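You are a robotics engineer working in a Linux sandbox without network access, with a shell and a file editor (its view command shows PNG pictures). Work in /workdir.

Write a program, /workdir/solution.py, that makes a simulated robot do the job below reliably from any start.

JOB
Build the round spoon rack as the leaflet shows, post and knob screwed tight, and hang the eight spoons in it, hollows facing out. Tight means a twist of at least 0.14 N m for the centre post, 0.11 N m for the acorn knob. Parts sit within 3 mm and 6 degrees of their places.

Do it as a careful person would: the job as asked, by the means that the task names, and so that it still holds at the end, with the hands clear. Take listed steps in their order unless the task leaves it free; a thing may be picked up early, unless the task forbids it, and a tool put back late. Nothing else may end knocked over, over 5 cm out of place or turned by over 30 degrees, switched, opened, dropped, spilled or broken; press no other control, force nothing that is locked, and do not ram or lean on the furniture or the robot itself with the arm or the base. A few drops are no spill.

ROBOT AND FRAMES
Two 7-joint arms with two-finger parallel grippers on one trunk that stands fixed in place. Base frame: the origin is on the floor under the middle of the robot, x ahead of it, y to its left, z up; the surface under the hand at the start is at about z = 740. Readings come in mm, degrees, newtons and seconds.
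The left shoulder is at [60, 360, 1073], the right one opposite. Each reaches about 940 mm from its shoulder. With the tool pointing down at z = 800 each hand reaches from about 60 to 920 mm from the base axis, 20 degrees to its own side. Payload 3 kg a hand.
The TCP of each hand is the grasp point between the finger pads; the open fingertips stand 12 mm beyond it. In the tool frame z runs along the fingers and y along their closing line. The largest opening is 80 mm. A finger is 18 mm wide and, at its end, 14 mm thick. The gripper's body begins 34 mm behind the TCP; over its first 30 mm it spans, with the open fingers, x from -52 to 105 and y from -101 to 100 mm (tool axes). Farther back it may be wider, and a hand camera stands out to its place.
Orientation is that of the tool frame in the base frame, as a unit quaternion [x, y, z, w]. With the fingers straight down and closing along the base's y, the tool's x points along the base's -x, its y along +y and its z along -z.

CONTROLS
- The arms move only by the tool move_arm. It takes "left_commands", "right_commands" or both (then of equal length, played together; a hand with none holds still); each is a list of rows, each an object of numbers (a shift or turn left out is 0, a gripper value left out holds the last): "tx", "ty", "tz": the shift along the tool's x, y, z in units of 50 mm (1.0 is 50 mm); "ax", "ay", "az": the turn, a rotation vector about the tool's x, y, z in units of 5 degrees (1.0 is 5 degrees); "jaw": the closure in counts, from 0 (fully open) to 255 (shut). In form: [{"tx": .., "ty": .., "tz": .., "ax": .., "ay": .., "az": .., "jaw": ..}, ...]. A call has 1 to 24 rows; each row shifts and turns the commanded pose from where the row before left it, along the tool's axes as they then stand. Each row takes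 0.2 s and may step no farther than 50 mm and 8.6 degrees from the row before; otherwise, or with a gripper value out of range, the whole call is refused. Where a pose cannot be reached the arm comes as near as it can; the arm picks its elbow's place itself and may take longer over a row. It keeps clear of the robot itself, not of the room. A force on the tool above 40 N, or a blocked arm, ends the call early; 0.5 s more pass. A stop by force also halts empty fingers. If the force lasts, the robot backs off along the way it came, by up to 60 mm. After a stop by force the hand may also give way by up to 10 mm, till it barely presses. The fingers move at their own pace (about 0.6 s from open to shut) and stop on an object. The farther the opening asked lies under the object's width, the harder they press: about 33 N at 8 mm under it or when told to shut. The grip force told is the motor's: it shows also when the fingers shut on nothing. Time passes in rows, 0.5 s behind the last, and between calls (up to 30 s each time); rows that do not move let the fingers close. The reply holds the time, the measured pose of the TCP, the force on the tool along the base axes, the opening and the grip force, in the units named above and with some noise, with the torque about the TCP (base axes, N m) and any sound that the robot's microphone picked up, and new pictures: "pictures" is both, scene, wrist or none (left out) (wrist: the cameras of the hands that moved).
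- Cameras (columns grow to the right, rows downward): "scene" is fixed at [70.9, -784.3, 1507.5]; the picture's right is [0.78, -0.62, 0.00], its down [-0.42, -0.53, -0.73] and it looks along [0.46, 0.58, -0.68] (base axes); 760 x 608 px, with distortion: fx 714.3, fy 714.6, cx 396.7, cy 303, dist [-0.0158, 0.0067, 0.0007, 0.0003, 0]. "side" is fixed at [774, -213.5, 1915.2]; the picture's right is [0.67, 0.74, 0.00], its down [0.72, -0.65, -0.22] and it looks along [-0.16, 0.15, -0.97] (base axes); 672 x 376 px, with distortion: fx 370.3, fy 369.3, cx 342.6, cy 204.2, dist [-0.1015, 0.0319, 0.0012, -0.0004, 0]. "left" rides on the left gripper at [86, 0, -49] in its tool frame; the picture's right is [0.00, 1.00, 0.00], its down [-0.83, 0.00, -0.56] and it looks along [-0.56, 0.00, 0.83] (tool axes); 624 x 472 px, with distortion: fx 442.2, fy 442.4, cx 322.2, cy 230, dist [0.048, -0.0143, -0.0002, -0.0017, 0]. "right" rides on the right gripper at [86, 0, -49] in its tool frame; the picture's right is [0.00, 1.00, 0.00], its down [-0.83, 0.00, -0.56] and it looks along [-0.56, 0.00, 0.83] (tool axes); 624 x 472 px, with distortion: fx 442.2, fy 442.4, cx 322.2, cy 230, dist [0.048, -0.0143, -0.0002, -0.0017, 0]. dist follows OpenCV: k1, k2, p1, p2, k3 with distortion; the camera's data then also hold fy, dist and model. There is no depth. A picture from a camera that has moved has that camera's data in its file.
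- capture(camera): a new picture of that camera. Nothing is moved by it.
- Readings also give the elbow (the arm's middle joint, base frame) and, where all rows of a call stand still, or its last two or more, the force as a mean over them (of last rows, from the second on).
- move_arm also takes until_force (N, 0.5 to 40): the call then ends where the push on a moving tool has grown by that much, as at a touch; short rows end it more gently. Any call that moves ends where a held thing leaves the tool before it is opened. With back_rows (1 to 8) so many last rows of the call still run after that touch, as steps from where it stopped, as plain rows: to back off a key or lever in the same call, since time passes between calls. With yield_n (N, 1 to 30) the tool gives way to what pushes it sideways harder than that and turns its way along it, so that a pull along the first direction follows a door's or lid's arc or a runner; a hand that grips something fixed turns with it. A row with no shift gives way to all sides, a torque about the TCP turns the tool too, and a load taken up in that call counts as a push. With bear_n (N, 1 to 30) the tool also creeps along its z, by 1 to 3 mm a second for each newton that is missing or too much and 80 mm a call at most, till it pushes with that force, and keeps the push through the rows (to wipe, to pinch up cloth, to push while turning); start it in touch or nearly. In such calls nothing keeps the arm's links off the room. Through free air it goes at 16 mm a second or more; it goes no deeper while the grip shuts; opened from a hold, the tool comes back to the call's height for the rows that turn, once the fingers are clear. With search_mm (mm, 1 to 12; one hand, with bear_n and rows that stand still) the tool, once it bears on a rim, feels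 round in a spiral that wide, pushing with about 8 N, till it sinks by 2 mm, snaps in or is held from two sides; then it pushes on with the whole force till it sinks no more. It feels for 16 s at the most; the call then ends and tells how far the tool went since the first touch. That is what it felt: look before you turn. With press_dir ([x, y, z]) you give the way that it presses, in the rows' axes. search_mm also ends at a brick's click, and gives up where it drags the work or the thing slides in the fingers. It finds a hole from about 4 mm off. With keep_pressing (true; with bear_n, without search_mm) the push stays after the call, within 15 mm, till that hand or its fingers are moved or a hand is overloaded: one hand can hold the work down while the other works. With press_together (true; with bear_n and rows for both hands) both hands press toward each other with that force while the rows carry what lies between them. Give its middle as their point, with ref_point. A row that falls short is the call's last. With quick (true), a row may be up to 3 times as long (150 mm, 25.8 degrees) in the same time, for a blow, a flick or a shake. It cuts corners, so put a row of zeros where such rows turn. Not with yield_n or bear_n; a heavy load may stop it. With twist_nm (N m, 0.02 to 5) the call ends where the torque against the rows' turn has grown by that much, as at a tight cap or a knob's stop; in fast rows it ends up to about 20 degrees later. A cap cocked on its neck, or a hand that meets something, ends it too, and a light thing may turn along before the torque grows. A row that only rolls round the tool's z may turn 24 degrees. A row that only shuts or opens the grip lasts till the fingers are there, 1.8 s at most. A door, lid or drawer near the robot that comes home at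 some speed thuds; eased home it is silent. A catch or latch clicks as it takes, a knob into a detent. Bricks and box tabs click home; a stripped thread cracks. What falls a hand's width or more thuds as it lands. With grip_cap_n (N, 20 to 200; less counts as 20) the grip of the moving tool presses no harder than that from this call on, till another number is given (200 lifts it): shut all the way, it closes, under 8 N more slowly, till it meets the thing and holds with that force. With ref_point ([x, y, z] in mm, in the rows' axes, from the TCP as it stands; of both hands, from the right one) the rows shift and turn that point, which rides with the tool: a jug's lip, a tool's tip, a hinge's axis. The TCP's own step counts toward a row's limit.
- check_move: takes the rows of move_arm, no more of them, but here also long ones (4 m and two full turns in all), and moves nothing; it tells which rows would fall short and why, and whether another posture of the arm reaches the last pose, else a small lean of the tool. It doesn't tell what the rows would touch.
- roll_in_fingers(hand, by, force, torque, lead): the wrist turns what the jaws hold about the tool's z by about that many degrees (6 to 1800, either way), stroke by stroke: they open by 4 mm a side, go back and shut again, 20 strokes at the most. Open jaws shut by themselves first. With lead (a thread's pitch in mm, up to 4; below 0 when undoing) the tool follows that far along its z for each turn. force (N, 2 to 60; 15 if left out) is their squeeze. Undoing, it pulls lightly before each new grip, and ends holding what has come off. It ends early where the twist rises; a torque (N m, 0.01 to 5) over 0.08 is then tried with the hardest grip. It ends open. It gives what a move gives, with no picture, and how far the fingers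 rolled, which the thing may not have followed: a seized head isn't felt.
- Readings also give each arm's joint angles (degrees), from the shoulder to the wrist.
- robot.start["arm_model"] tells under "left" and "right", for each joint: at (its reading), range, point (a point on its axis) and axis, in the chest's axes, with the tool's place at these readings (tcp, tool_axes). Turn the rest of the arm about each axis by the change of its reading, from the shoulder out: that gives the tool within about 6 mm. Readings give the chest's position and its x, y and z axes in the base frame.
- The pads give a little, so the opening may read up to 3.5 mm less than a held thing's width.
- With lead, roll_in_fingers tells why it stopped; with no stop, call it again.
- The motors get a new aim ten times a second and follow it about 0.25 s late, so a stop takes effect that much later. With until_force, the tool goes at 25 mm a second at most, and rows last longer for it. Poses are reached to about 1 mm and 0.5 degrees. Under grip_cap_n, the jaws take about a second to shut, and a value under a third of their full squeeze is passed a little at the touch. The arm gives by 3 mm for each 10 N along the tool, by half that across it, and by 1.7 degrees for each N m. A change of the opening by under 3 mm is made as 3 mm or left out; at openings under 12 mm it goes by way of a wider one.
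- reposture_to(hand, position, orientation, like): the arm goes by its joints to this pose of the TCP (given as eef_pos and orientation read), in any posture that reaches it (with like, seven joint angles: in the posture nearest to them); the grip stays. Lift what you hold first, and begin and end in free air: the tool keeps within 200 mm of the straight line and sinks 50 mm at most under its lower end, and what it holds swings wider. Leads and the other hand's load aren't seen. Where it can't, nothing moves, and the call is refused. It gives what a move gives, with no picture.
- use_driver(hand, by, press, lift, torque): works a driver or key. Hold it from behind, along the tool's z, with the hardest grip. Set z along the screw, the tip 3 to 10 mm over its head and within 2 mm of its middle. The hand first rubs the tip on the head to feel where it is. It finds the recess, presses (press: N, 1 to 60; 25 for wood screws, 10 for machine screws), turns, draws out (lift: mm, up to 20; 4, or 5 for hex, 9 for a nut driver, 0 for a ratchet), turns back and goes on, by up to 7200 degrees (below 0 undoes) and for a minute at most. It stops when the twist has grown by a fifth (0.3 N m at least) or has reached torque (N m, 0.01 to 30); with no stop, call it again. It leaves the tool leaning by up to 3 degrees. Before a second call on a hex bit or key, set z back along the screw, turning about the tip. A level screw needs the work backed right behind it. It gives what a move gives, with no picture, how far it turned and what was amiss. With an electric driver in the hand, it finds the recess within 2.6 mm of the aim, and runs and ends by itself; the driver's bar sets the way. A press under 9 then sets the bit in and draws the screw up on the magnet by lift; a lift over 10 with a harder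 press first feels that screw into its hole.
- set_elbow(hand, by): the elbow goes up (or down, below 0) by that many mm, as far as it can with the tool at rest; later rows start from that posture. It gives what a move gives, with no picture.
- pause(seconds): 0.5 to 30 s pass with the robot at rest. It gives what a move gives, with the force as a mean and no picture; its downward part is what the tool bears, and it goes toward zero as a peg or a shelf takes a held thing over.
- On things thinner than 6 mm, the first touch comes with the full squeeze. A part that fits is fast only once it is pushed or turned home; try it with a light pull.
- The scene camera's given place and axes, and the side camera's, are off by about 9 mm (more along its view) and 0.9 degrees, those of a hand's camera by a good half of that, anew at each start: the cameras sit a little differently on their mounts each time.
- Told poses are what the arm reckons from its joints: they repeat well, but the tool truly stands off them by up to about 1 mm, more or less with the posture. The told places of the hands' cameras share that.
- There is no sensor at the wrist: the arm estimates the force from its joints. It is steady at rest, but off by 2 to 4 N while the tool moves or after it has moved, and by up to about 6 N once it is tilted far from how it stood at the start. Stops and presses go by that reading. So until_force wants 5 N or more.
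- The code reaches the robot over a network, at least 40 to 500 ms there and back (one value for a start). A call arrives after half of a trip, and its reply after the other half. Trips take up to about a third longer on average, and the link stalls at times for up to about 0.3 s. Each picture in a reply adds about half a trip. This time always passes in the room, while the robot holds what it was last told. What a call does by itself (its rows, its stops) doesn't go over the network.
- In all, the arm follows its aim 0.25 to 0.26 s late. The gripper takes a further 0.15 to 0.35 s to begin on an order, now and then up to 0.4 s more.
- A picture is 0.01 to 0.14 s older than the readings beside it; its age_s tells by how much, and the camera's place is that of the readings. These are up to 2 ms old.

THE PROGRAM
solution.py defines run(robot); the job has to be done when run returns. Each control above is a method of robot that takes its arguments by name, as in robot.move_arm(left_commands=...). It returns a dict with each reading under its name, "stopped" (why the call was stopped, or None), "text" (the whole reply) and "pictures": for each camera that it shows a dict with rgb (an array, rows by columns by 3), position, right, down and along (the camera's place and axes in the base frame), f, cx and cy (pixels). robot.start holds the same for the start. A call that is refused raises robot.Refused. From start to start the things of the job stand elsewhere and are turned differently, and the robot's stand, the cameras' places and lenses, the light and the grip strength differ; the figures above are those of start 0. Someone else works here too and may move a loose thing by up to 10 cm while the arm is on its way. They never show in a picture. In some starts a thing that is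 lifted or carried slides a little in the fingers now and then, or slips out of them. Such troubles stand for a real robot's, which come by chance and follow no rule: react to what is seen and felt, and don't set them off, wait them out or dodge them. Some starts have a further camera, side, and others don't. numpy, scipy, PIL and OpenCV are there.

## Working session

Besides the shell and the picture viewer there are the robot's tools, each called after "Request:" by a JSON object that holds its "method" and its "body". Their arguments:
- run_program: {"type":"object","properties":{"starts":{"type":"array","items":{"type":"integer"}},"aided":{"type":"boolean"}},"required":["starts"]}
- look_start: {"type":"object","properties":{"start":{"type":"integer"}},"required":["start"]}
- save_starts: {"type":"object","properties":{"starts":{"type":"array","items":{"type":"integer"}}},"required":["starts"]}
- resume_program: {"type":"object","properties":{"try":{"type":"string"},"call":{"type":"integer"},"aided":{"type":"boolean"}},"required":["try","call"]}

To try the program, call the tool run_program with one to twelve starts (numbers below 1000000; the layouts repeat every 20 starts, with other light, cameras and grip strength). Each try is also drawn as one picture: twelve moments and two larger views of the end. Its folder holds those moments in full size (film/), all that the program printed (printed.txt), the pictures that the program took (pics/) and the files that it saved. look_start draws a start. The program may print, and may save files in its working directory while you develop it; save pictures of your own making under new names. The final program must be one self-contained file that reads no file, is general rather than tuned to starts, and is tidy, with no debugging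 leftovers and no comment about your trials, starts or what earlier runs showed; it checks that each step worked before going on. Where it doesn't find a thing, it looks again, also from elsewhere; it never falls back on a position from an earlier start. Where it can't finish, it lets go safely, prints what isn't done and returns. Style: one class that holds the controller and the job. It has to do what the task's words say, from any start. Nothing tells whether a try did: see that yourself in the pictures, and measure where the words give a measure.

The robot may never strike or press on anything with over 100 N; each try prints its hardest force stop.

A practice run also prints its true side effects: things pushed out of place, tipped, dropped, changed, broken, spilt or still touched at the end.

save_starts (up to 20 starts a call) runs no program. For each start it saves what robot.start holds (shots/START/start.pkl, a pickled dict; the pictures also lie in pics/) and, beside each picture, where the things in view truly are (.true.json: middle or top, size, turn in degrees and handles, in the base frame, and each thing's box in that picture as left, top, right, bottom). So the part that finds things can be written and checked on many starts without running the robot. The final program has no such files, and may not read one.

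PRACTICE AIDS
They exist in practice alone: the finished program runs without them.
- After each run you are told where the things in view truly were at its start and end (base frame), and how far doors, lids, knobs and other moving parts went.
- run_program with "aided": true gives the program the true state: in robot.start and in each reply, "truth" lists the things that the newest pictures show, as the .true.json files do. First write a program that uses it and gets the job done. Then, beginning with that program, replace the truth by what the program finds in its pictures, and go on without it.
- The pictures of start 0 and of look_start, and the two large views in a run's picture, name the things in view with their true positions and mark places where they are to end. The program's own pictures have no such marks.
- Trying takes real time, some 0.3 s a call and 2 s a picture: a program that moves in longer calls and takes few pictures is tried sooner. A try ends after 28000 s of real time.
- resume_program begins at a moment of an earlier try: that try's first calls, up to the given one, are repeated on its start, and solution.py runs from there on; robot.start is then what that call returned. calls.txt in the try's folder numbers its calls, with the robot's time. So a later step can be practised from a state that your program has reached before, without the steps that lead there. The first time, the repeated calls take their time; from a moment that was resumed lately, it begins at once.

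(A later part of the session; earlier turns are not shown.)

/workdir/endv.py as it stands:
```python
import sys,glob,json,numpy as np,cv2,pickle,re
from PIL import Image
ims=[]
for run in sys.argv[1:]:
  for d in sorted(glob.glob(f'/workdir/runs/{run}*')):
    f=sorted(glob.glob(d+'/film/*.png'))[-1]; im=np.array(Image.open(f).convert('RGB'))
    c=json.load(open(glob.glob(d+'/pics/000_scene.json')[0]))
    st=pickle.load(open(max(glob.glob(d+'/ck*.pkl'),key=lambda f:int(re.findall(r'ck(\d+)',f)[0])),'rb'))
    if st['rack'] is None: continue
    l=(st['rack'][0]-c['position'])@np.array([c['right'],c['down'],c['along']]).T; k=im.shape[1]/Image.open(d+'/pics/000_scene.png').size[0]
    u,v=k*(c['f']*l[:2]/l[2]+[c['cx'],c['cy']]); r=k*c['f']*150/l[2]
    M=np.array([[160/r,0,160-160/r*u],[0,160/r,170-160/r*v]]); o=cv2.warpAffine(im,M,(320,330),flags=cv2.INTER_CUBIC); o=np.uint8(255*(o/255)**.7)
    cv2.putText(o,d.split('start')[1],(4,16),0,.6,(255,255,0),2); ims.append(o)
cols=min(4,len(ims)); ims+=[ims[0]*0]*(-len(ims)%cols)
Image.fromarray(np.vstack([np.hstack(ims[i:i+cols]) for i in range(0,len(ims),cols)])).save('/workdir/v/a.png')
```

Request:
{"method": "run_program", "body": {"starts": [180,181,182,183,184,185,186,187,188,189,190,191]}}

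```text
start 180: the program ran to its end; ended at 1546 s after 991 calls; force stops 0; side effects: none; picture: runs/054_start180/film.png
truly, at the start (base frame, mm): spoon rack foot middle [692.0, -95.0, 819.0], turned 74.0 degrees; large spoon wheel middle [703.0, -312.0, 753.0], turned -96.0 degrees; small crown wheel middle [563.0, -565.0, 751.0], turned 16.0 degrees; boxwood spindle middle [498.0, -210.0, 784.0], turned -99.0 degrees; boxwood spindle middle [491.0, -252.0, 784.0], turned -99.0 degrees; boxwood spindle middle [484.0, -293.0, 784.0], turned -99.0 degrees; boxwood spindle middle [478.0, -335.0, 784.0], turned -99.0 degrees; boxwood spindle middle [541.0, -218.0, 784.0], turned -99.0 degrees; boxwood spindle middle [535.0, -259.0, 784.0], turned -99.0 degrees; boxwood spindle middle [528.0, -300.0, 784.0], turned -99.0 degrees; boxwood spindle middle [521.0, -342.0, 784.0], turned -99.0 degrees; boxwood spoon middle [529.0, 280.0, 756.0], turned -81.0 degrees; boxwood spoon middle [538.0, 223.0, 756.0], turned -81.0 degrees; boxwood spoon middle [547.0, 165.0, 756.0], turned -81.0 degrees; boxwood spoon middle [555.0, 108.0, 756.0], turned -81.0 degrees; boxwood spoon middle [853.0, 296.0, 756.0], turned -127.0 degrees
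truly, at the end (base frame, mm): spoon rack foot middle [686.0, -99.0, 819.0], turned 69.0 degrees; large spoon wheel middle [687.0, -100.0, 878.0], turned -109.0 degrees; small crown wheel middle [687.0, -99.0, 944.0], turned 116.0 degrees; boxwood spindle middle [654.0, -137.0, 905.0], turned -62.0 degrees; boxwood spindle middle [690.0, -149.0, 905.0], turned 15.0 degrees; boxwood spindle middle [724.0, -132.0, 905.0], turned 62.0 degrees; boxwood spindle middle [737.0, -96.0, 905.0], turned 63.0 degrees; boxwood spindle middle [720.0, -62.0, 905.0], turned 106.0 degrees; boxwood spindle middle [683.0, -49.0, 905.0], turned 152.0 degrees; boxwood spindle middle [649.0, -67.0, 905.0], turned -178.0 degrees; boxwood spindle middle [637.0, -103.0, 905.0], turned -163.0 degrees; boxwood spoon middle [722.0, -171.0, 863.0], turned 26.0 degrees; boxwood spoon middle [759.0, -63.0, 863.0], turned 116.0 degrees; boxwood spoon middle [651.0, -28.0, 863.0], turned -154.0 degrees; boxwood spoon middle [611.0, -74.0, 863.0], turned -109.0 degrees; boxwood spoon middle [661.0, -176.0, 863.0], turned -19.0 degrees
The rack is built and its eight spoons hang in it.

start 181: the program ran to its end; ended at 1919 s after 1125 calls; force stops 0; side effects: none; picture: runs/054_start181/film.png
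truly, at the start (base frame, mm): spoon rack foot middle [470.0, -24.0, 819.0], turned -86.0 degrees; large spoon wheel middle [524.0, -319.0, 753.0], turned 176.0 degrees; small crown wheel middle [364.0, -527.0, 751.0], turned 109.0 degrees; boxwood spindle middle [301.0, -222.0, 784.0], turned -93.0 degrees; boxwood spindle middle [299.0, -264.0, 784.0], turned -93.0 degrees; boxwood spindle middle [297.0, -306.0, 784.0], turned -93.0 degrees; boxwood spindle middle [295.0, -348.0, 784.0], turned -93.0 degrees; boxwood spindle middle [345.0, -224.0, 784.0], turned -93.0 degrees; boxwood spindle middle [343.0, -266.0, 784.0], turned -93.0 degrees; boxwood spindle middle [341.0, -308.0, 784.0], turned -93.0 degrees; boxwood spindle middle [339.0, -350.0, 784.0], turned -93.0 degrees; boxwood spoon middle [360.0, 290.0, 756.0], turned -88.0 degrees; boxwood spoon middle [361.0, 232.0, 756.0], turned -88.0 degrees; boxwood spoon middle [363.0, 175.0, 756.0], turned -88.0 degrees; boxwood spoon middle [365.0, 117.0, 756.0], turned -88.0 degrees; boxwood spoon middle [565.0, 310.0, 756.0], turned -96.0 degrees
truly, at the end (base frame, mm): spoon rack foot middle [469.0, -22.0, 819.0], turned -102.0 degrees; large spoon wheel middle [469.0, -22.0, 878.0], turned -161.0 degrees; small crown wheel middle [469.0, -22.0, 944.0], turned 153.0 degrees; boxwood spindle middle [466.0, -72.0, 905.0], turned 87.0 degrees; boxwood spindle middle [502.0, -60.0, 905.0], turned -104.0 degrees; boxwood spindle middle [519.0, -26.0, 905.0], turned -46.0 degrees; boxwood spindle middle [507.0, 11.0, 905.0], turned -131.0 degrees; boxwood spindle middle [473.0, 28.0, 905.0], turned 109.0 degrees; boxwood spindle middle [436.0, 16.0, 905.0], turned 158.0 degrees; boxwood spindle middle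 [419.0, -19.0, 905.0], turned 119.0 degrees; boxwood spindle middle [432.0, -55.0, 905.0], turned 171.0 degrees; boxwood spoon middle [434.0, -94.0, 863.0], turned -26.0 degrees; boxwood spoon middle [541.0, -58.0, 863.0], turned 64.0 degrees; boxwood spoon middle [504.0, 49.0, 863.0], turned 153.0 degrees; boxwood spoon middle [443.0, 53.0, 863.0], turned -162.0 degrees; boxwood spoon middle [393.0, -47.0, 863.0], turned -71.0 degrees
The rack is built and its eight spoons hang in it.

start 182: the program ran to its end; ended at 1636 s after 1001 calls; force stops 0; side effects: none; picture: runs/054_start182/film.png
truly, at the start (base frame, mm): spoon rack foot middle [483.0, -97.0, 819.0], turned 68.0 degrees; large spoon wheel middle [519.0, -311.0, 753.0], turned -90.0 degrees; small crown wheel middle [459.0, -504.0, 751.0], turned -105.0 degrees; boxwood spindle middle [320.0, -229.0, 784.0], turned -81.0 degrees; boxwood spindle middle [327.0, -271.0, 784.0], turned -81.0 degrees; boxwood spindle middle [333.0, -312.0, 784.0], turned -81.0 degrees; boxwood spindle middle [340.0, -354.0, 784.0], turned -81.0 degrees; boxwood spindle middle [364.0, -222.0, 784.0], turned -81.0 degrees; boxwood spindle middle [370.0, -264.0, 784.0], turned -81.0 degrees; boxwood spindle middle [377.0, -305.0, 784.0], turned -81.0 degrees; boxwood spindle middle [383.0, -347.0, 784.0], turned -81.0 degrees; boxwood spoon middle [367.0, 341.0, 756.0], turned -102.0 degrees; boxwood spoon middle [355.0, 285.0, 756.0], turned -102.0 degrees; boxwood spoon middle [343.0, 228.0, 756.0], turned -102.0 degrees; boxwood spoon middle [331.0, 171.0, 756.0], turned -102.0 degrees; boxwood spoon middle [584.0, 326.0, 756.0], turned -88.0 degrees
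truly, at the end (base frame, mm): spoon rack foot middle [482.0, -89.0, 819.0], turned -5.0 degrees; large spoon wheel middle [482.0, -89.0, 878.0], turned -130.0 degrees; small crown wheel middle [482.0, -88.0, 944.0], turned -85.0 degrees; boxwood spindle middle [438.0, -112.0, 905.0], turned 38.0 degrees; boxwood spindle middle [434.0, -74.0, 905.0], turned 115.0 degrees; boxwood spindle middle [459.0, -44.0, 905.0], turned 145.0 degrees; boxwood spindle middle [497.0, -41.0, 905.0], turned 107.0 degrees; boxwood spoon middle [402.0, -96.0, 863.0], turned -84.0 degrees; boxwood spoon middle [489.0, -168.0, 863.0], turned 5.0 degrees; boxwood spoon middle [562.0, -81.0, 863.0], turned 96.0 degrees; boxwood spoon middle [474.0, -9.0, 863.0], turned -175.0 degrees; boxwood spoon middle [431.0, -150.0, 863.0], turned -40.0 degrees; boxwood spoon middle [544.0, -140.0, 863.0], turned 51.0 degrees; boxwood spoon middle [533.0, -27.0, 863.0], turned 140.0 degrees; boxwood spoon middle [420.0, -38.0, 863.0], turned -130.0 degrees; centre post middle [482.0, -89.0, 927.0], turned 66.0 degrees
The rack is built and its eight spoons hang in it.

start 183: the program ran to its end; ended at 1612 s after 967 calls; force stops 0; side effects: none; picture: runs/054_start183/film.png
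truly, at the start (base frame, mm): spoon rack foot middle [657.0, -112.0, 819.0], turned 20.0 degrees; large spoon wheel middle [734.0, -339.0, 753.0], turned -89.0 degrees; small crown wheel middle [499.0, -542.0, 751.0], turned -122.0 degrees; boxwood spindle middle [453.0, -224.0, 784.0], turned -101.0 degrees; boxwood spindle middle [446.0, -265.0, 784.0], turned -101.0 degrees; boxwood spindle middle [438.0, -306.0, 784.0], turned -101.0 degrees; boxwood spindle middle [430.0, -348.0, 784.0], turned -101.0 degrees; boxwood spindle middle [497.0, -232.0, 784.0], turned -101.0 degrees; boxwood spindle middle [489.0, -273.0, 784.0], turned -101.0 degrees; boxwood spindle middle [481.0, -315.0, 784.0], turned -101.0 degrees; boxwood spindle middle [474.0, -356.0, 784.0], turned -101.0 degrees; boxwood spoon middle [489.0, 322.0, 756.0], turned -81.0 degrees; boxwood spoon middle [498.0, 265.0, 756.0], turned -81.0 degrees; boxwood spoon middle [507.0, 208.0, 756.0], turned -81.0 degrees; boxwood spoon middle [516.0, 150.0, 756.0], turned -81.0 degrees; boxwood spoon middle [705.0, 276.0, 756.0], turned -94.0 degrees
truly, at the end (base frame, mm): spoon rack foot middle [662.0, -111.0, 819.0], turned 2.0 degrees; large spoon wheel middle [662.0, -111.0, 878.0], turned -78.0 degrees; small crown wheel middle [662.0, -110.0, 944.0], turned -33.0 degrees; boxwood spindle middle [621.0, -139.0, 905.0], turned -30.0 degrees; boxwood spindle middle [653.0, -160.0, 905.0], turned 0.0 degrees; boxwood spindle middle [691.0, -151.0, 905.0], turned 48.0 degrees; boxwood spindle middle [711.0, -119.0, 905.0], turned 49.0 degrees; boxwood spindle middle [703.0, -82.0, 905.0], turned 92.0 degrees; boxwood spindle middle [671.0, -61.0, 905.0], turned 137.0 degrees; boxwood spindle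 middle [634.0, -69.0, 905.0], turned 151.0 degrees; boxwood spindle middle [613.0, -102.0, 905.0], turned -89.0 degrees; boxwood spoon middle [619.0, -178.0, 863.0], turned -32.0 degrees; boxwood spoon middle [730.0, -153.0, 863.0], turned 57.0 degrees; boxwood spoon middle [740.0, -93.0, 863.0], turned 103.0 degrees; boxwood spoon middle [584.0, -128.0, 863.0], turned -77.0 degrees; boxwood spoon middle [680.0, -188.0, 863.0], turned 13.0 degrees
The rack is built and its eight spoons hang in it.

start 184: the program ran to its end; ended at 2192 s after 1105 calls; force stops 0; side effects: none; picture: runs/054_start184/film.png
truly, at the start (base frame, mm): spoon rack foot middle [597.0, -12.0, 819.0], turned 65.0 degrees; large spoon wheel middle [636.0, -330.0, 753.0], turned -89.0 degrees; small crown wheel middle [434.0, -450.0, 751.0], turned -78.0 degrees; boxwood spindle middle [401.0, -143.0, 784.0], turned -102.0 degrees; boxwood spindle middle [393.0, -184.0, 784.0], turned -102.0 degrees; boxwood spindle middle [384.0, -225.0, 784.0], turned -102.0 degrees; boxwood spindle middle [376.0, -266.0, 784.0], turned -102.0 degrees; boxwood spindle middle [444.0, -152.0, 784.0], turned -102.0 degrees; boxwood spindle middle [436.0, -193.0, 784.0], turned -102.0 degrees; boxwood spindle middle [428.0, -234.0, 784.0], turned -102.0 degrees; boxwood spindle middle [419.0, -275.0, 784.0], turned -102.0 degrees; boxwood spoon middle [443.0, 309.0, 756.0], turned -90.0 degrees; boxwood spoon middle [443.0, 251.0, 756.0], turned -90.0 degrees; boxwood spoon middle [443.0, 193.0, 756.0], turned -90.0 degrees; boxwood spoon middle [443.0, 135.0, 756.0], turned -90.0 degrees; boxwood spoon middle [660.0, 299.0, 756.0], turned -89.0 degrees
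truly, at the end (base frame, mm): spoon rack foot middle [597.0, -6.0, 819.0], turned 55.0 degrees; large spoon wheel middle [598.0, -6.0, 878.0], turned -68.0 degrees; small crown wheel middle [597.0, -6.0, 944.0], turned 22.0 degrees; boxwood spindle middle [562.0, -41.0, 905.0], turned -39.0 degrees; boxwood spindle middle [597.0, -56.0, 905.0], turned 7.0 degrees; boxwood spindle middle [632.0, -42.0, 905.0], turned 58.0 degrees; boxwood spindle middle [647.0, -7.0, 905.0], turned 100.0 degrees; boxwood spindle middle [633.0, 29.0, 905.0], turned 99.0 degrees; boxwood spindle middle [598.0, 44.0, 905.0], turned 143.0 degrees; boxwood spindle middle [563.0, 30.0, 905.0], turned 174.0 degrees; boxwood spindle middle [547.0, -5.0, 905.0], turned -172.0 degrees; boxwood spoon middle [628.0, -80.0, 863.0], turned 22.0 degrees; boxwood spoon middle [671.0, -37.0, 863.0], turned 67.0 degrees; boxwood spoon middle [568.0, 68.0, 863.0], turned -159.0 degrees; boxwood spoon middle [524.0, 26.0, 863.0], turned -113.0 degrees; boxwood spoon middle [672.0, 24.0, 863.0], turned 111.0 degrees
The rack is built and its eight spoons hang in it.

start 185: the program ran to its end; ended at 1604 s after 1036 calls; force stops 0; side effects: none; picture: runs/054_start185/film.png
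truly, at the start (base frame, mm): spoon rack foot middle [580.0, -60.0, 819.0], turned -173.0 degrees; large spoon wheel middle [613.0, -296.0, 753.0], turned 87.0 degrees; small crown wheel middle [418.0, -485.0, 751.0], turned -79.0 degrees; boxwood spindle middle [418.0, -191.0, 784.0], turned -92.0 degrees; boxwood spindle middle [417.0, -233.0, 784.0], turned -92.0 degrees; boxwood spindle middle [415.0, -275.0, 784.0], turned -92.0 degrees; boxwood spindle middle [414.0, -317.0, 784.0], turned -92.0 degrees; boxwood spindle middle [462.0, -193.0, 784.0], turned -92.0 degrees; boxwood spindle middle [461.0, -235.0, 784.0], turned -92.0 degrees; boxwood spindle middle [459.0, -277.0, 784.0], turned -92.0 degrees; boxwood spindle middle [458.0, -319.0, 784.0], turned -92.0 degrees; boxwood spoon middle [461.0, 232.0, 756.0], turned -91.0 degrees; boxwood spoon middle [460.0, 174.0, 756.0], turned -91.0 degrees; boxwood spoon middle [459.0, 116.0, 756.0], turned -91.0 degrees; boxwood spoon middle [457.0, 58.0, 756.0], turned -91.0 degrees; boxwood spoon middle [646.0, 302.0, 756.0], turned -90.0 degrees
truly, at the end (base frame, mm): spoon rack foot middle [583.0, -56.0, 819.0], turned 159.0 degrees; large spoon wheel middle [583.0, -57.0, 878.0], turned 99.0 degrees; small crown wheel middle [583.0, -56.0, 944.0], turned 9.0 degrees; boxwood spindle middle [572.0, -105.0, 905.0], turned -36.0 degrees; boxwood spindle middle [610.0, -99.0, 905.0], turned 48.0 degrees; boxwood spindle middle [632.0, -68.0, 905.0], turned 59.0 degrees; boxwood spindle middle [626.0, -30.0, 905.0], turned 102.0 degrees; boxwood spindle middle [595.0, -8.0, 905.0], turned 147.0 degrees; boxwood spindle middle [557.0, -14.0, 905.0], turned 147.0 degrees; boxwood spindle middle [534.0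, -45.0, 905.0], turned -82.0 degrees; boxwood spindle middle [541.0, -83.0, 905.0], turned -42.0 degrees; boxwood spoon middle [630.0, 9.0, 863.0], turned 144.0 degrees; boxwood spoon middle [571.0, 23.0, 863.0], turned -170.0 degrees; boxwood spoon middle [518.0, -10.0, 863.0], turned -126.0 degrees; boxwood spoon middle [537.0, -122.0, 863.0], turned -36.0 degrees; boxwood spoon middle [596.0, -136.0, 863.0], turned 9.0 degrees
The rack is built and its eight spoons hang in it.

start 186: the program ran to its end; ended at 1645 s after 1075 calls; force stops 0; side effects: none; picture: runs/054_start186/film.png
truly, at the start (base frame, mm): spoon rack foot middle [554.0, -174.0, 819.0], turned 5.0 degrees; large spoon wheel middle [642.0, -373.0, 753.0], turned -87.0 degrees; small crown wheel middle [472.0, -562.0, 751.0], turned -87.0 degrees; boxwood spindle middle [371.0, -187.0, 784.0], turned -91.0 degrees; boxwood spindle middle [371.0, -228.0, 784.0], turned -91.0 degrees; boxwood spindle middle [370.0, -270.0, 784.0], turned -91.0 degrees; boxwood spindle middle [369.0, -312.0, 784.0], turned -91.0 degrees; boxwood spindle middle [415.0, -187.0, 784.0], turned -91.0 degrees; boxwood spindle middle [415.0, -229.0, 784.0], turned -91.0 degrees; boxwood spindle middle [414.0, -271.0, 784.0], turned -91.0 degrees; boxwood spindle middle [413.0, -313.0, 784.0], turned -91.0 degrees; boxwood spoon middle [464.0, 276.0, 756.0], turned -92.0 degrees; boxwood spoon middle [463.0, 218.0, 756.0], turned -92.0 degrees; boxwood spoon middle [461.0, 160.0, 756.0], turned -92.0 degrees; boxwood spoon middle [460.0, 102.0, 756.0], turned -92.0 degrees; boxwood spoon middle [650.0, 262.0, 756.0], turned -95.0 degrees
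truly, at the end (base frame, mm): spoon rack foot middle [556.0, -174.0, 819.0], turned -6.0 degrees; large spoon wheel middle [557.0, -174.0, 878.0], turned -67.0 degrees; small crown wheel middle [556.0, -174.0, 944.0], turned -22.0 degrees; boxwood spindle middle [522.0, -210.0, 905.0], turned -68.0 degrees; boxwood spindle middle [557.0, -224.0, 905.0], turned 18.0 degrees; boxwood spindle middle [592.0, -209.0, 905.0], turned -22.0 degrees; boxwood spindle middle [592.0, -138.0, 905.0], turned 120.0 degrees; boxwood spindle middle [556.0, -124.0, 905.0], turned 162.0 degrees; boxwood spindle middle [521.0, -139.0, 905.0], turned -155.0 degrees; boxwood spindle middle [507.0, -174.0, 905.0], turned -68.0 degrees; boxwood spoon middle [482.0, -144.0, 863.0], turned -112.0 degrees; boxwood spoon middle [526.0, -249.0, 863.0], turned -22.0 degrees; boxwood spoon middle [631.0, -204.0, 863.0], turned 68.0 degrees; boxwood spoon middle [587.0, -99.0, 863.0], turned 158.0 degrees; boxwood spoon middle [483.0, -205.0, 863.0], turned -67.0 degrees; boxwood spoon middle [588.0, -247.0, 863.0], turned 23.0 degrees
The rack is built and its eight spoons hang in it.

start 187: the program ran to its end; ended at 1637 s after 1016 calls; force stops 0; side effects: none; picture: runs/054_start187/film.png
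truly, at the start (base frame, mm): spoon rack foot middle [554.0, 41.0, 819.0], turned 16.0 degrees; large spoon wheel middle [658.0, -277.0, 753.0], turned 6.0 degrees; small crown wheel middle [449.0, -402.0, 751.0], turned 92.0 degrees; boxwood spindle middle [428.0, -133.0, 784.0], turned -87.0 degrees; boxwood spindle middle [430.0, -175.0, 784.0], turned -87.0 degrees; boxwood spindle middle [432.0, -217.0, 784.0], turned -87.0 degrees; boxwood spindle middle [435.0, -259.0, 784.0], turned -87.0 degrees; boxwood spindle middle [472.0, -131.0, 784.0], turned -87.0 degrees; boxwood spindle middle [474.0, -173.0, 784.0], turned -87.0 degrees; boxwood spindle middle [476.0, -214.0, 784.0], turned -87.0 degrees; boxwood spindle middle [479.0, -256.0, 784.0], turned -87.0 degrees; boxwood spoon middle [390.0, 379.0, 756.0], turned -87.0 degrees; boxwood spoon middle [393.0, 321.0, 756.0], turned -87.0 degrees; boxwood spoon middle [396.0, 263.0, 756.0], turned -87.0 degrees; boxwood spoon middle [399.0, 205.0, 756.0], turned -87.0 degrees; boxwood spoon middle [567.0, 368.0, 756.0], turned -87.0 degrees
truly, at the end (base frame, mm): spoon rack foot middle [558.0, 64.0, 819.0], turned -10.0 degrees; large spoon wheel middle [559.0, 64.0, 878.0], turned 3.0 degrees; small crown wheel middle [558.0, 65.0, 944.0], turned -132.0 degrees; boxwood spindle middle [606.0, 48.0, 905.0], turned 54.0 degrees; boxwood spindle middle [580.0, 19.0, 905.0], turned 49.0 degrees; boxwood spindle middle [542.0, 18.0, 905.0], turned 2.0 degrees; boxwood spindle middle [513.0, 43.0, 905.0], turned -41.0 degrees; boxwood spindle middle [511.0, 81.0, 905.0], turned -172.0 degrees; boxwood spindle middle [537.0, 110.0, 905.0], turned -171.0 degrees; boxwood spindle middle [575.0, 112.0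, 905.0], turned 144.0 degrees; boxwood spindle middle [603.0, 86.0, 905.0], turned 142.0 degrees; boxwood spoon middle [563.0, -16.0, 863.0], turned 3.0 degrees; boxwood spoon middle [638.0, 69.0, 863.0], turned 93.0 degrees; boxwood spoon middle [554.0, 144.0, 863.0], turned -179.0 degrees; boxwood spoon middle [479.0, 60.0, 863.0], turned -86.0 degrees; boxwood spoon middle [618.0, 10.0, 863.0], turned 48.0 degrees
The rack is built and its eight spoons hang in it.

start 188: the program ran to its end; ended at 1602 s after 1050 calls; force stops 0; side effects: none; picture: runs/054_start188/film.png
truly, at the start (base frame, mm): spoon rack foot middle [622.0, -39.0, 819.0], turned -109.0 degrees; large spoon wheel middle [609.0, -308.0, 753.0], turned -89.0 degrees; small crown wheel middle [467.0, -556.0, 751.0], turned -28.0 degrees; boxwood spindle middle [404.0, -218.0, 784.0], turned -88.0 degrees; boxwood spindle middle [406.0, -260.0, 784.0], turned -88.0 degrees; boxwood spindle middle [407.0, -302.0, 784.0], turned -88.0 degrees; boxwood spindle middle [408.0, -344.0, 784.0], turned -88.0 degrees; boxwood spindle middle [448.0, -216.0, 784.0], turned -88.0 degrees; boxwood spindle middle [450.0, -258.0, 784.0], turned -88.0 degrees; boxwood spindle middle [451.0, -300.0, 784.0], turned -88.0 degrees; boxwood spindle middle [452.0, -342.0, 784.0], turned -88.0 degrees; boxwood spoon middle [435.0, 267.0, 756.0], turned -82.0 degrees; boxwood spoon middle [443.0, 210.0, 756.0], turned -82.0 degrees; boxwood spoon middle [452.0, 152.0, 756.0], turned -82.0 degrees; boxwood spoon middle [460.0, 95.0, 756.0], turned -82.0 degrees; boxwood spoon middle [703.0, 292.0, 756.0], turned -105.0 degrees
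truly, at the end (base frame, mm): spoon rack foot middle [632.0, -38.0, 819.0], turned -115.0 degrees; large spoon wheel middle [633.0, -38.0, 878.0], turned -64.0 degrees; small crown wheel middle [633.0, -38.0, 944.0], turned 71.0 degrees; boxwood spindle middle [683.0, -35.0, 905.0], turned 79.0 degrees; boxwood spindle middle [670.0, -71.0, 905.0], turned 61.0 degrees; boxwood spindle middle [636.0, -88.0, 905.0], turned 23.0 degrees; boxwood spindle middle [600.0, -76.0, 905.0], turned -4.0 degrees; boxwood spindle middle [583.0, -41.0, 905.0], turned -44.0 degrees; boxwood spindle middle [595.0, -5.0, 905.0], turned -177.0 degrees; boxwood spindle middle [629.0, 12.0, 905.0], turned 167.0 degrees; boxwood spindle middle [666.0, 0.0, 905.0], turned 161.0 degrees; boxwood spoon middle [705.0, -3.0, 863.0], turned 119.0 degrees; boxwood spoon middle [658.0, 38.0, 863.0], turned 161.0 degrees; boxwood spoon middle [598.0, 34.0, 863.0], turned -155.0 degrees; boxwood spoon middle [557.0, -12.0, 863.0], turned -109.0 degrees; boxwood spoon middle [608.0, -114.0, 863.0], turned -19.0 degrees
Trouble: the knob slipped out of the left hand.
The rack is built and its eight spoons hang in it.

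start 189: the program ran to its end; ended at 1679 s after 1066 calls; force stops 0; side effects: none; picture: runs/054_start189/film.png
truly, at the start (base frame, mm): spoon rack foot middle [565.0, -205.0, 819.0], turned -170.0 degrees; large spoon wheel middle [570.0, -456.0, 753.0], turned -85.0 degrees; small crown wheel middle [380.0, -566.0, 751.0], turned -86.0 degrees; boxwood spindle middle [352.0, -329.0, 784.0], turned -80.0 degrees; boxwood spindle middle [359.0, -370.0, 784.0], turned -80.0 degrees; boxwood spindle middle [367.0, -412.0, 784.0], turned -80.0 degrees; boxwood spindle middle [374.0, -453.0, 784.0], turned -80.0 degrees; boxwood spindle middle [396.0, -321.0, 784.0], turned -80.0 degrees; boxwood spindle middle [403.0, -363.0, 784.0], turned -80.0 degrees; boxwood spindle middle [410.0, -404.0, 784.0], turned -80.0 degrees; boxwood spindle middle [417.0, -446.0, 784.0], turned -80.0 degrees; boxwood spoon middle [413.0, 228.0, 756.0], turned -96.0 degrees; boxwood spoon middle [407.0, 170.0, 756.0], turned -96.0 degrees; boxwood spoon middle [401.0, 112.0, 756.0], turned -96.0 degrees; boxwood spoon middle [394.0, 55.0, 756.0], turned -96.0 degrees; boxwood spoon middle [618.0, 180.0, 756.0], turned -97.0 degrees
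truly, at the end (base frame, mm): spoon rack foot middle [560.0, -207.0, 819.0], turned 174.0 degrees; large spoon wheel middle [561.0, -207.0, 878.0], turned -73.0 degrees; small crown wheel middle [561.0, -207.0, 944.0], turned 17.0 degrees; boxwood spindle middle [611.0, -212.0, 905.0], turned -46.0 degrees; boxwood spindle middle [593.0, -246.0, 905.0], turned 31.0 degrees; boxwood spindle middle [556.0, -257.0, 905.0], turned -19.0 degrees; boxwood spindle middle [523.0, -239.0, 905.0], turned 25.0 degrees; boxwood spindle middle [511.0, -203.0, 905.0], turned -86.0 degrees; boxwood spindle middle [529.0, -169.0, 905.0], turned 175.0 degrees; boxwood spindle middle [565.0, -158.0, 905.0], turned 164.0 degrees; boxwood spindle middle [599.0, -175.0, 905.0], turned 165.0 degrees; boxwood spoon middle [485.0, -231.0, 863.0], turned -73.0 degrees; boxwood spoon middle [523.0, -278.0, 863.0], turned -27.0 degrees; boxwood spoon middle [638.0, -184.0, 863.0], turned 108.0 degrees; boxwood spoon middle [599.0, -137.0, 863.0], turned 153.0 degrees; boxwood spoon middle [491.0, -170.0, 863.0], turned -117.0 degrees
The rack is built and its eight spoons hang in it.

start 190: the program ran to its end; ended at 1798 s after 1108 calls; force stops 0; side effects: none; picture: runs/054_start190/film.png
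truly, at the start (base frame, mm): spoon rack foot middle [616.0, -17.0, 819.0], turned -25.0 degrees; large spoon wheel middle [596.0, -239.0, 753.0], turned -167.0 degrees; small crown wheel middle [462.0, -543.0, 751.0], turned 151.0 degrees; boxwood spindle middle [370.0, -240.0, 784.0], turned -89.0 degrees; boxwood spindle middle [371.0, -282.0, 784.0], turned -89.0 degrees; boxwood spindle middle [372.0, -324.0, 784.0], turned -89.0 degrees; boxwood spindle middle [373.0, -366.0, 784.0], turned -89.0 degrees; boxwood spindle middle [414.0, -239.0, 784.0], turned -89.0 degrees; boxwood spindle middle [415.0, -281.0, 784.0], turned -89.0 degrees; boxwood spindle middle [416.0, -323.0, 784.0], turned -89.0 degrees; boxwood spindle middle [417.0, -365.0, 784.0], turned -89.0 degrees; boxwood spoon middle [441.0, 344.0, 756.0], turned -83.0 degrees; boxwood spoon middle [448.0, 287.0, 756.0], turned -83.0 degrees; boxwood spoon middle [456.0, 229.0, 756.0], turned -83.0 degrees; boxwood spoon middle [463.0, 172.0, 756.0], turned -83.0 degrees; boxwood spoon middle [647.0, 293.0, 756.0], turned -92.0 degrees
truly, at the end (base frame, mm): spoon rack foot middle [613.0, -14.0, 819.0], turned -57.0 degrees; large spoon wheel middle [613.0, -14.0, 878.0], turned -175.0 degrees; small crown wheel middle [613.0, -14.0, 944.0], turned -130.0 degrees; boxwood spoon middle [675.0, -66.0, 863.0], turned 50.0 degrees; boxwood spoon middle [693.0, -7.0, 863.0], turned 95.0 degrees; boxwood spoon middle [552.0, 37.0, 863.0], turned -130.0 degrees; boxwood spoon middle [533.0, -21.0, 863.0], turned -79.0 degrees; boxwood spoon middle [664.0, 48.0, 863.0], turned 140.0 degrees; boxwood spoon middle [606.0, 66.0, 863.0], turned -175.0 degrees; boxwood spoon middle [621.0, -94.0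, 863.0], turned 5.0 degrees; boxwood spoon middle [562.0, -76.0, 863.0], turned -40.0 degrees
Trouble: the spoon slipped out of the right hand.
The rack is built and its eight spoons hang in it.

start 191: the program ran to its end; ended at 1877 s after 1078 calls; force stops 0; side effects: none; picture: runs/054_start191/film.png
truly, at the start (base frame, mm): spoon rack foot middle [676.0, -11.0, 819.0], turned 88.0 degrees; large spoon wheel middle [656.0, -269.0, 753.0], turned -80.0 degrees; small crown wheel middle [605.0, -562.0, 751.0], turned 82.0 degrees; boxwood spindle middle [430.0, -198.0, 784.0], turned -94.0 degrees; boxwood spindle middle [427.0, -240.0, 784.0], turned -94.0 degrees; boxwood spindle middle [424.0, -281.0, 784.0], turned -94.0 degrees; boxwood spindle middle [421.0, -323.0, 784.0], turned -94.0 degrees; boxwood spindle middle [473.0, -201.0, 784.0], turned -94.0 degrees; boxwood spindle middle [471.0, -243.0, 784.0], turned -94.0 degrees; boxwood spindle middle [468.0, -284.0, 784.0], turned -94.0 degrees; boxwood spindle middle [465.0, -326.0, 784.0], turned -94.0 degrees; boxwood spoon middle [480.0, 324.0, 756.0], turned -89.0 degrees; boxwood spoon middle [481.0, 266.0, 756.0], turned -89.0 degrees; boxwood spoon middle [482.0, 208.0, 756.0], turned -89.0 degrees; boxwood spoon middle [483.0, 150.0, 756.0], turned -89.0 degrees; boxwood spoon middle [657.0, 342.0, 756.0], turned -88.0 degrees
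truly, at the end (base frame, mm): spoon rack foot middle [692.0, -13.0, 819.0], turned 25.0 degrees; large spoon wheel middle [693.0, -14.0, 878.0], turned -108.0 degrees; small crown wheel middle [693.0, -13.0, 944.0], turned 116.0 degrees; boxwood spindle middle [643.0, -17.0, 905.0], turned -85.0 degrees; boxwood spindle middle [660.0, -51.0, 905.0], turned -26.0 degrees; boxwood spindle middle [697.0, -63.0, 905.0], turned 22.0 degrees; boxwood spindle middle [731.0, -46.0, 905.0], turned 24.0 degrees; boxwood spindle middle [743.0, -10.0, 905.0], turned 114.0 degrees; boxwood spindle middle [725.0, 24.0, 905.0], turned 117.0 degrees; boxwood spindle middle [689.0, 36.0, 905.0], turned 147.0 degrees; boxwood spindle middle [655.0, 19.0, 905.0], turned 157.0 degrees; boxwood spoon middle [621.0, -50.0, 863.0], turned -63.0 degrees; boxwood spoon middle [765.0, 22.0, 863.0], turned 117.0 degrees; boxwood spoon middle [718.0, 63.0, 863.0], turned 162.0 degrees; boxwood spoon middle [657.0, 58.0, 863.0], turned -154.0 degrees; boxwood spoon middle [668.0, -90.0, 863.0], turned -18.0 degrees
The rack is built and its eight spoons hang in it.
```

```bash
cd /workdir && cp solution.py old/solution_054.py && cp -r src old/src_054 && python3 endv.py 054; ls runs/054_start190; ls runs/054_start190/pics | wc -l; ls runs/054_start190/pics | tail -5; ls runs/054_start190/film
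```

```text
calls.txt
film
film.png
pics
printed.txt
solution.py
316
974_right.png
981_left.json
981_left.png
994_left.json
994_left.png
00_0s.png
01_66s.png
02_125s.png
03_176s.png
04_274s.png
05_423s.png
06_650s.png
07_844s.png
08_1038s.png
09_1213s.png
10_1493s.png
11_1798s.pngTraceback (most recent call last):
  File "/workdir/endv.py", line 8, in <module>
    st=pickle.load(open(max(glob.glob(d+'/ck*.pkl'),key=lambda f:int(re.findall(r'ck(\d+)',f)[0])),'rb'))
                        ~~~^^^^^^^^^^^^^^^^^^^^^^^^^^^^^^^^^^^^^^^^^^^^^^^^^^^^^^^^^^^^^^^^^^^^^^^
ValueError: max() iterable argument is empty
```

View /workdir/v/a.png

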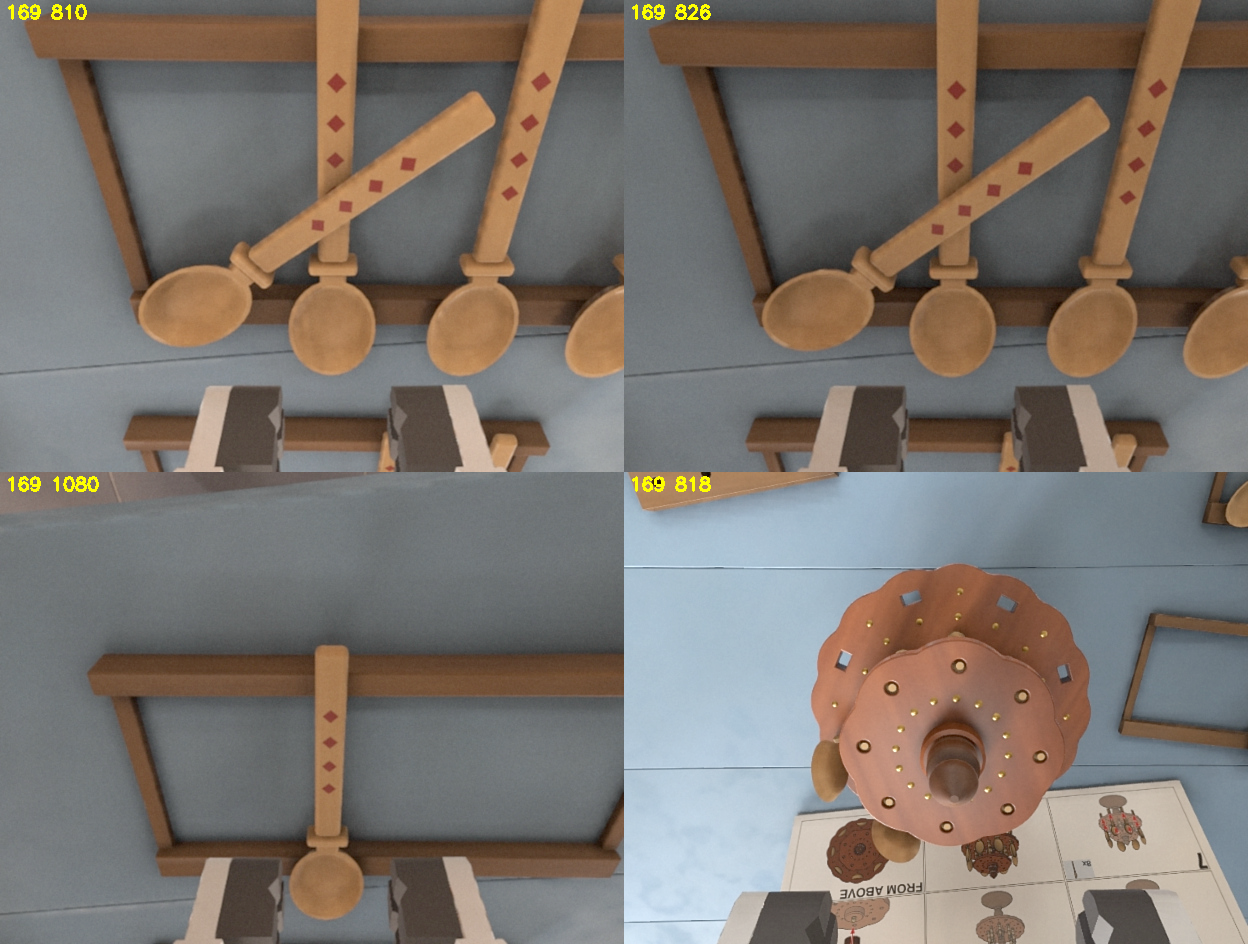

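View /workdir/runs/054_start190/film.png

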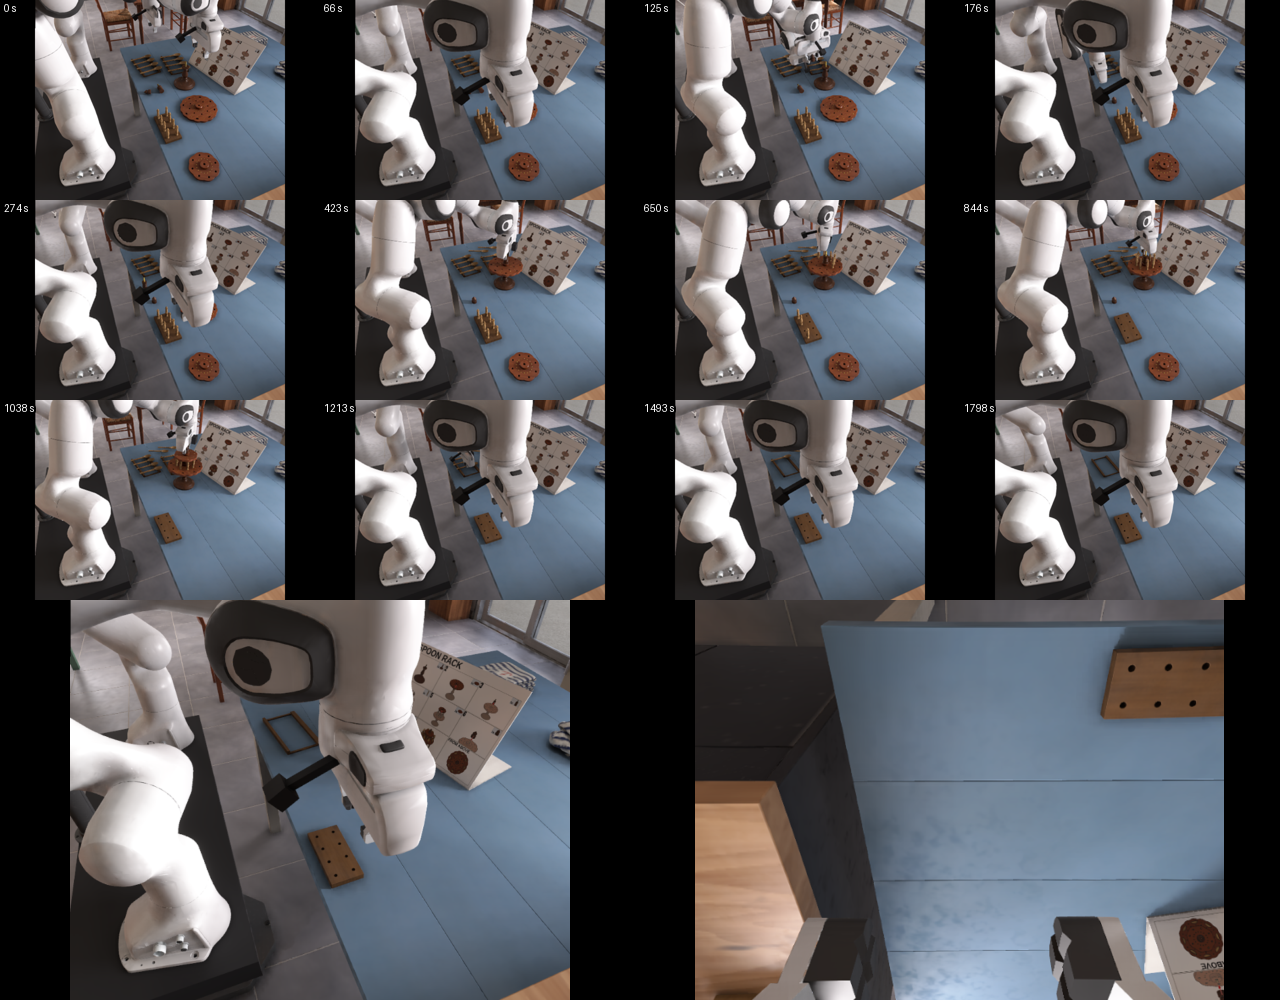

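```bash
cd /workdir && cat > mont.py <<'E'
import sys,glob,re,cv2,numpy as np
# mont.py cols scale file...   -> v/a.png
cols,scale=int(sys.argv[1]),float(sys.argv[2]); ims=[]
for f in sys.argv[3:]:
    im=cv2.imread(f); im=np.uint8(255*(im/255)**.75); im=cv2.resize(im,None,fx=scale,fy=scale,interpolation=cv2.INTER_AREA)
    cv2.putText(im,' '.join(re.findall(r'start(\d+)',f)+[f.split('/')[-1][:-4]]),(5,15),0,0.5,(0,255,255),1); ims.append(im)
while len(ims)%cols: ims.append(ims[0]*0)
cv2.imwrite('v/a.png',np.vstack([np.hstack(ims[i:i+cols]) for i in range(0,len(ims),cols)]))
E
python3 mont.py 6 0.36 $(ls runs/054_start190/pics/*_right.png | sort -V | awk -F'/' '{n=$4+0; if(n>690) print}' | head -48); cat runs/054_start190/pics/974_right.json
```

```text
{"position": [460.0, 57.6, 1021.3], "right": [0.4126, 0.9109, -0.0081], "down": [0.7597, -0.3392, 0.5549], "along": [0.5027, -0.2351, -0.8319], "f": 442.2, "cx": 322.2, "cy": 230.0, "fy": 442.4, "dist": [0.048, -0.0143, -0.0002, -0.0017, 0], "model": "radial", "age_s": 0.092}
```

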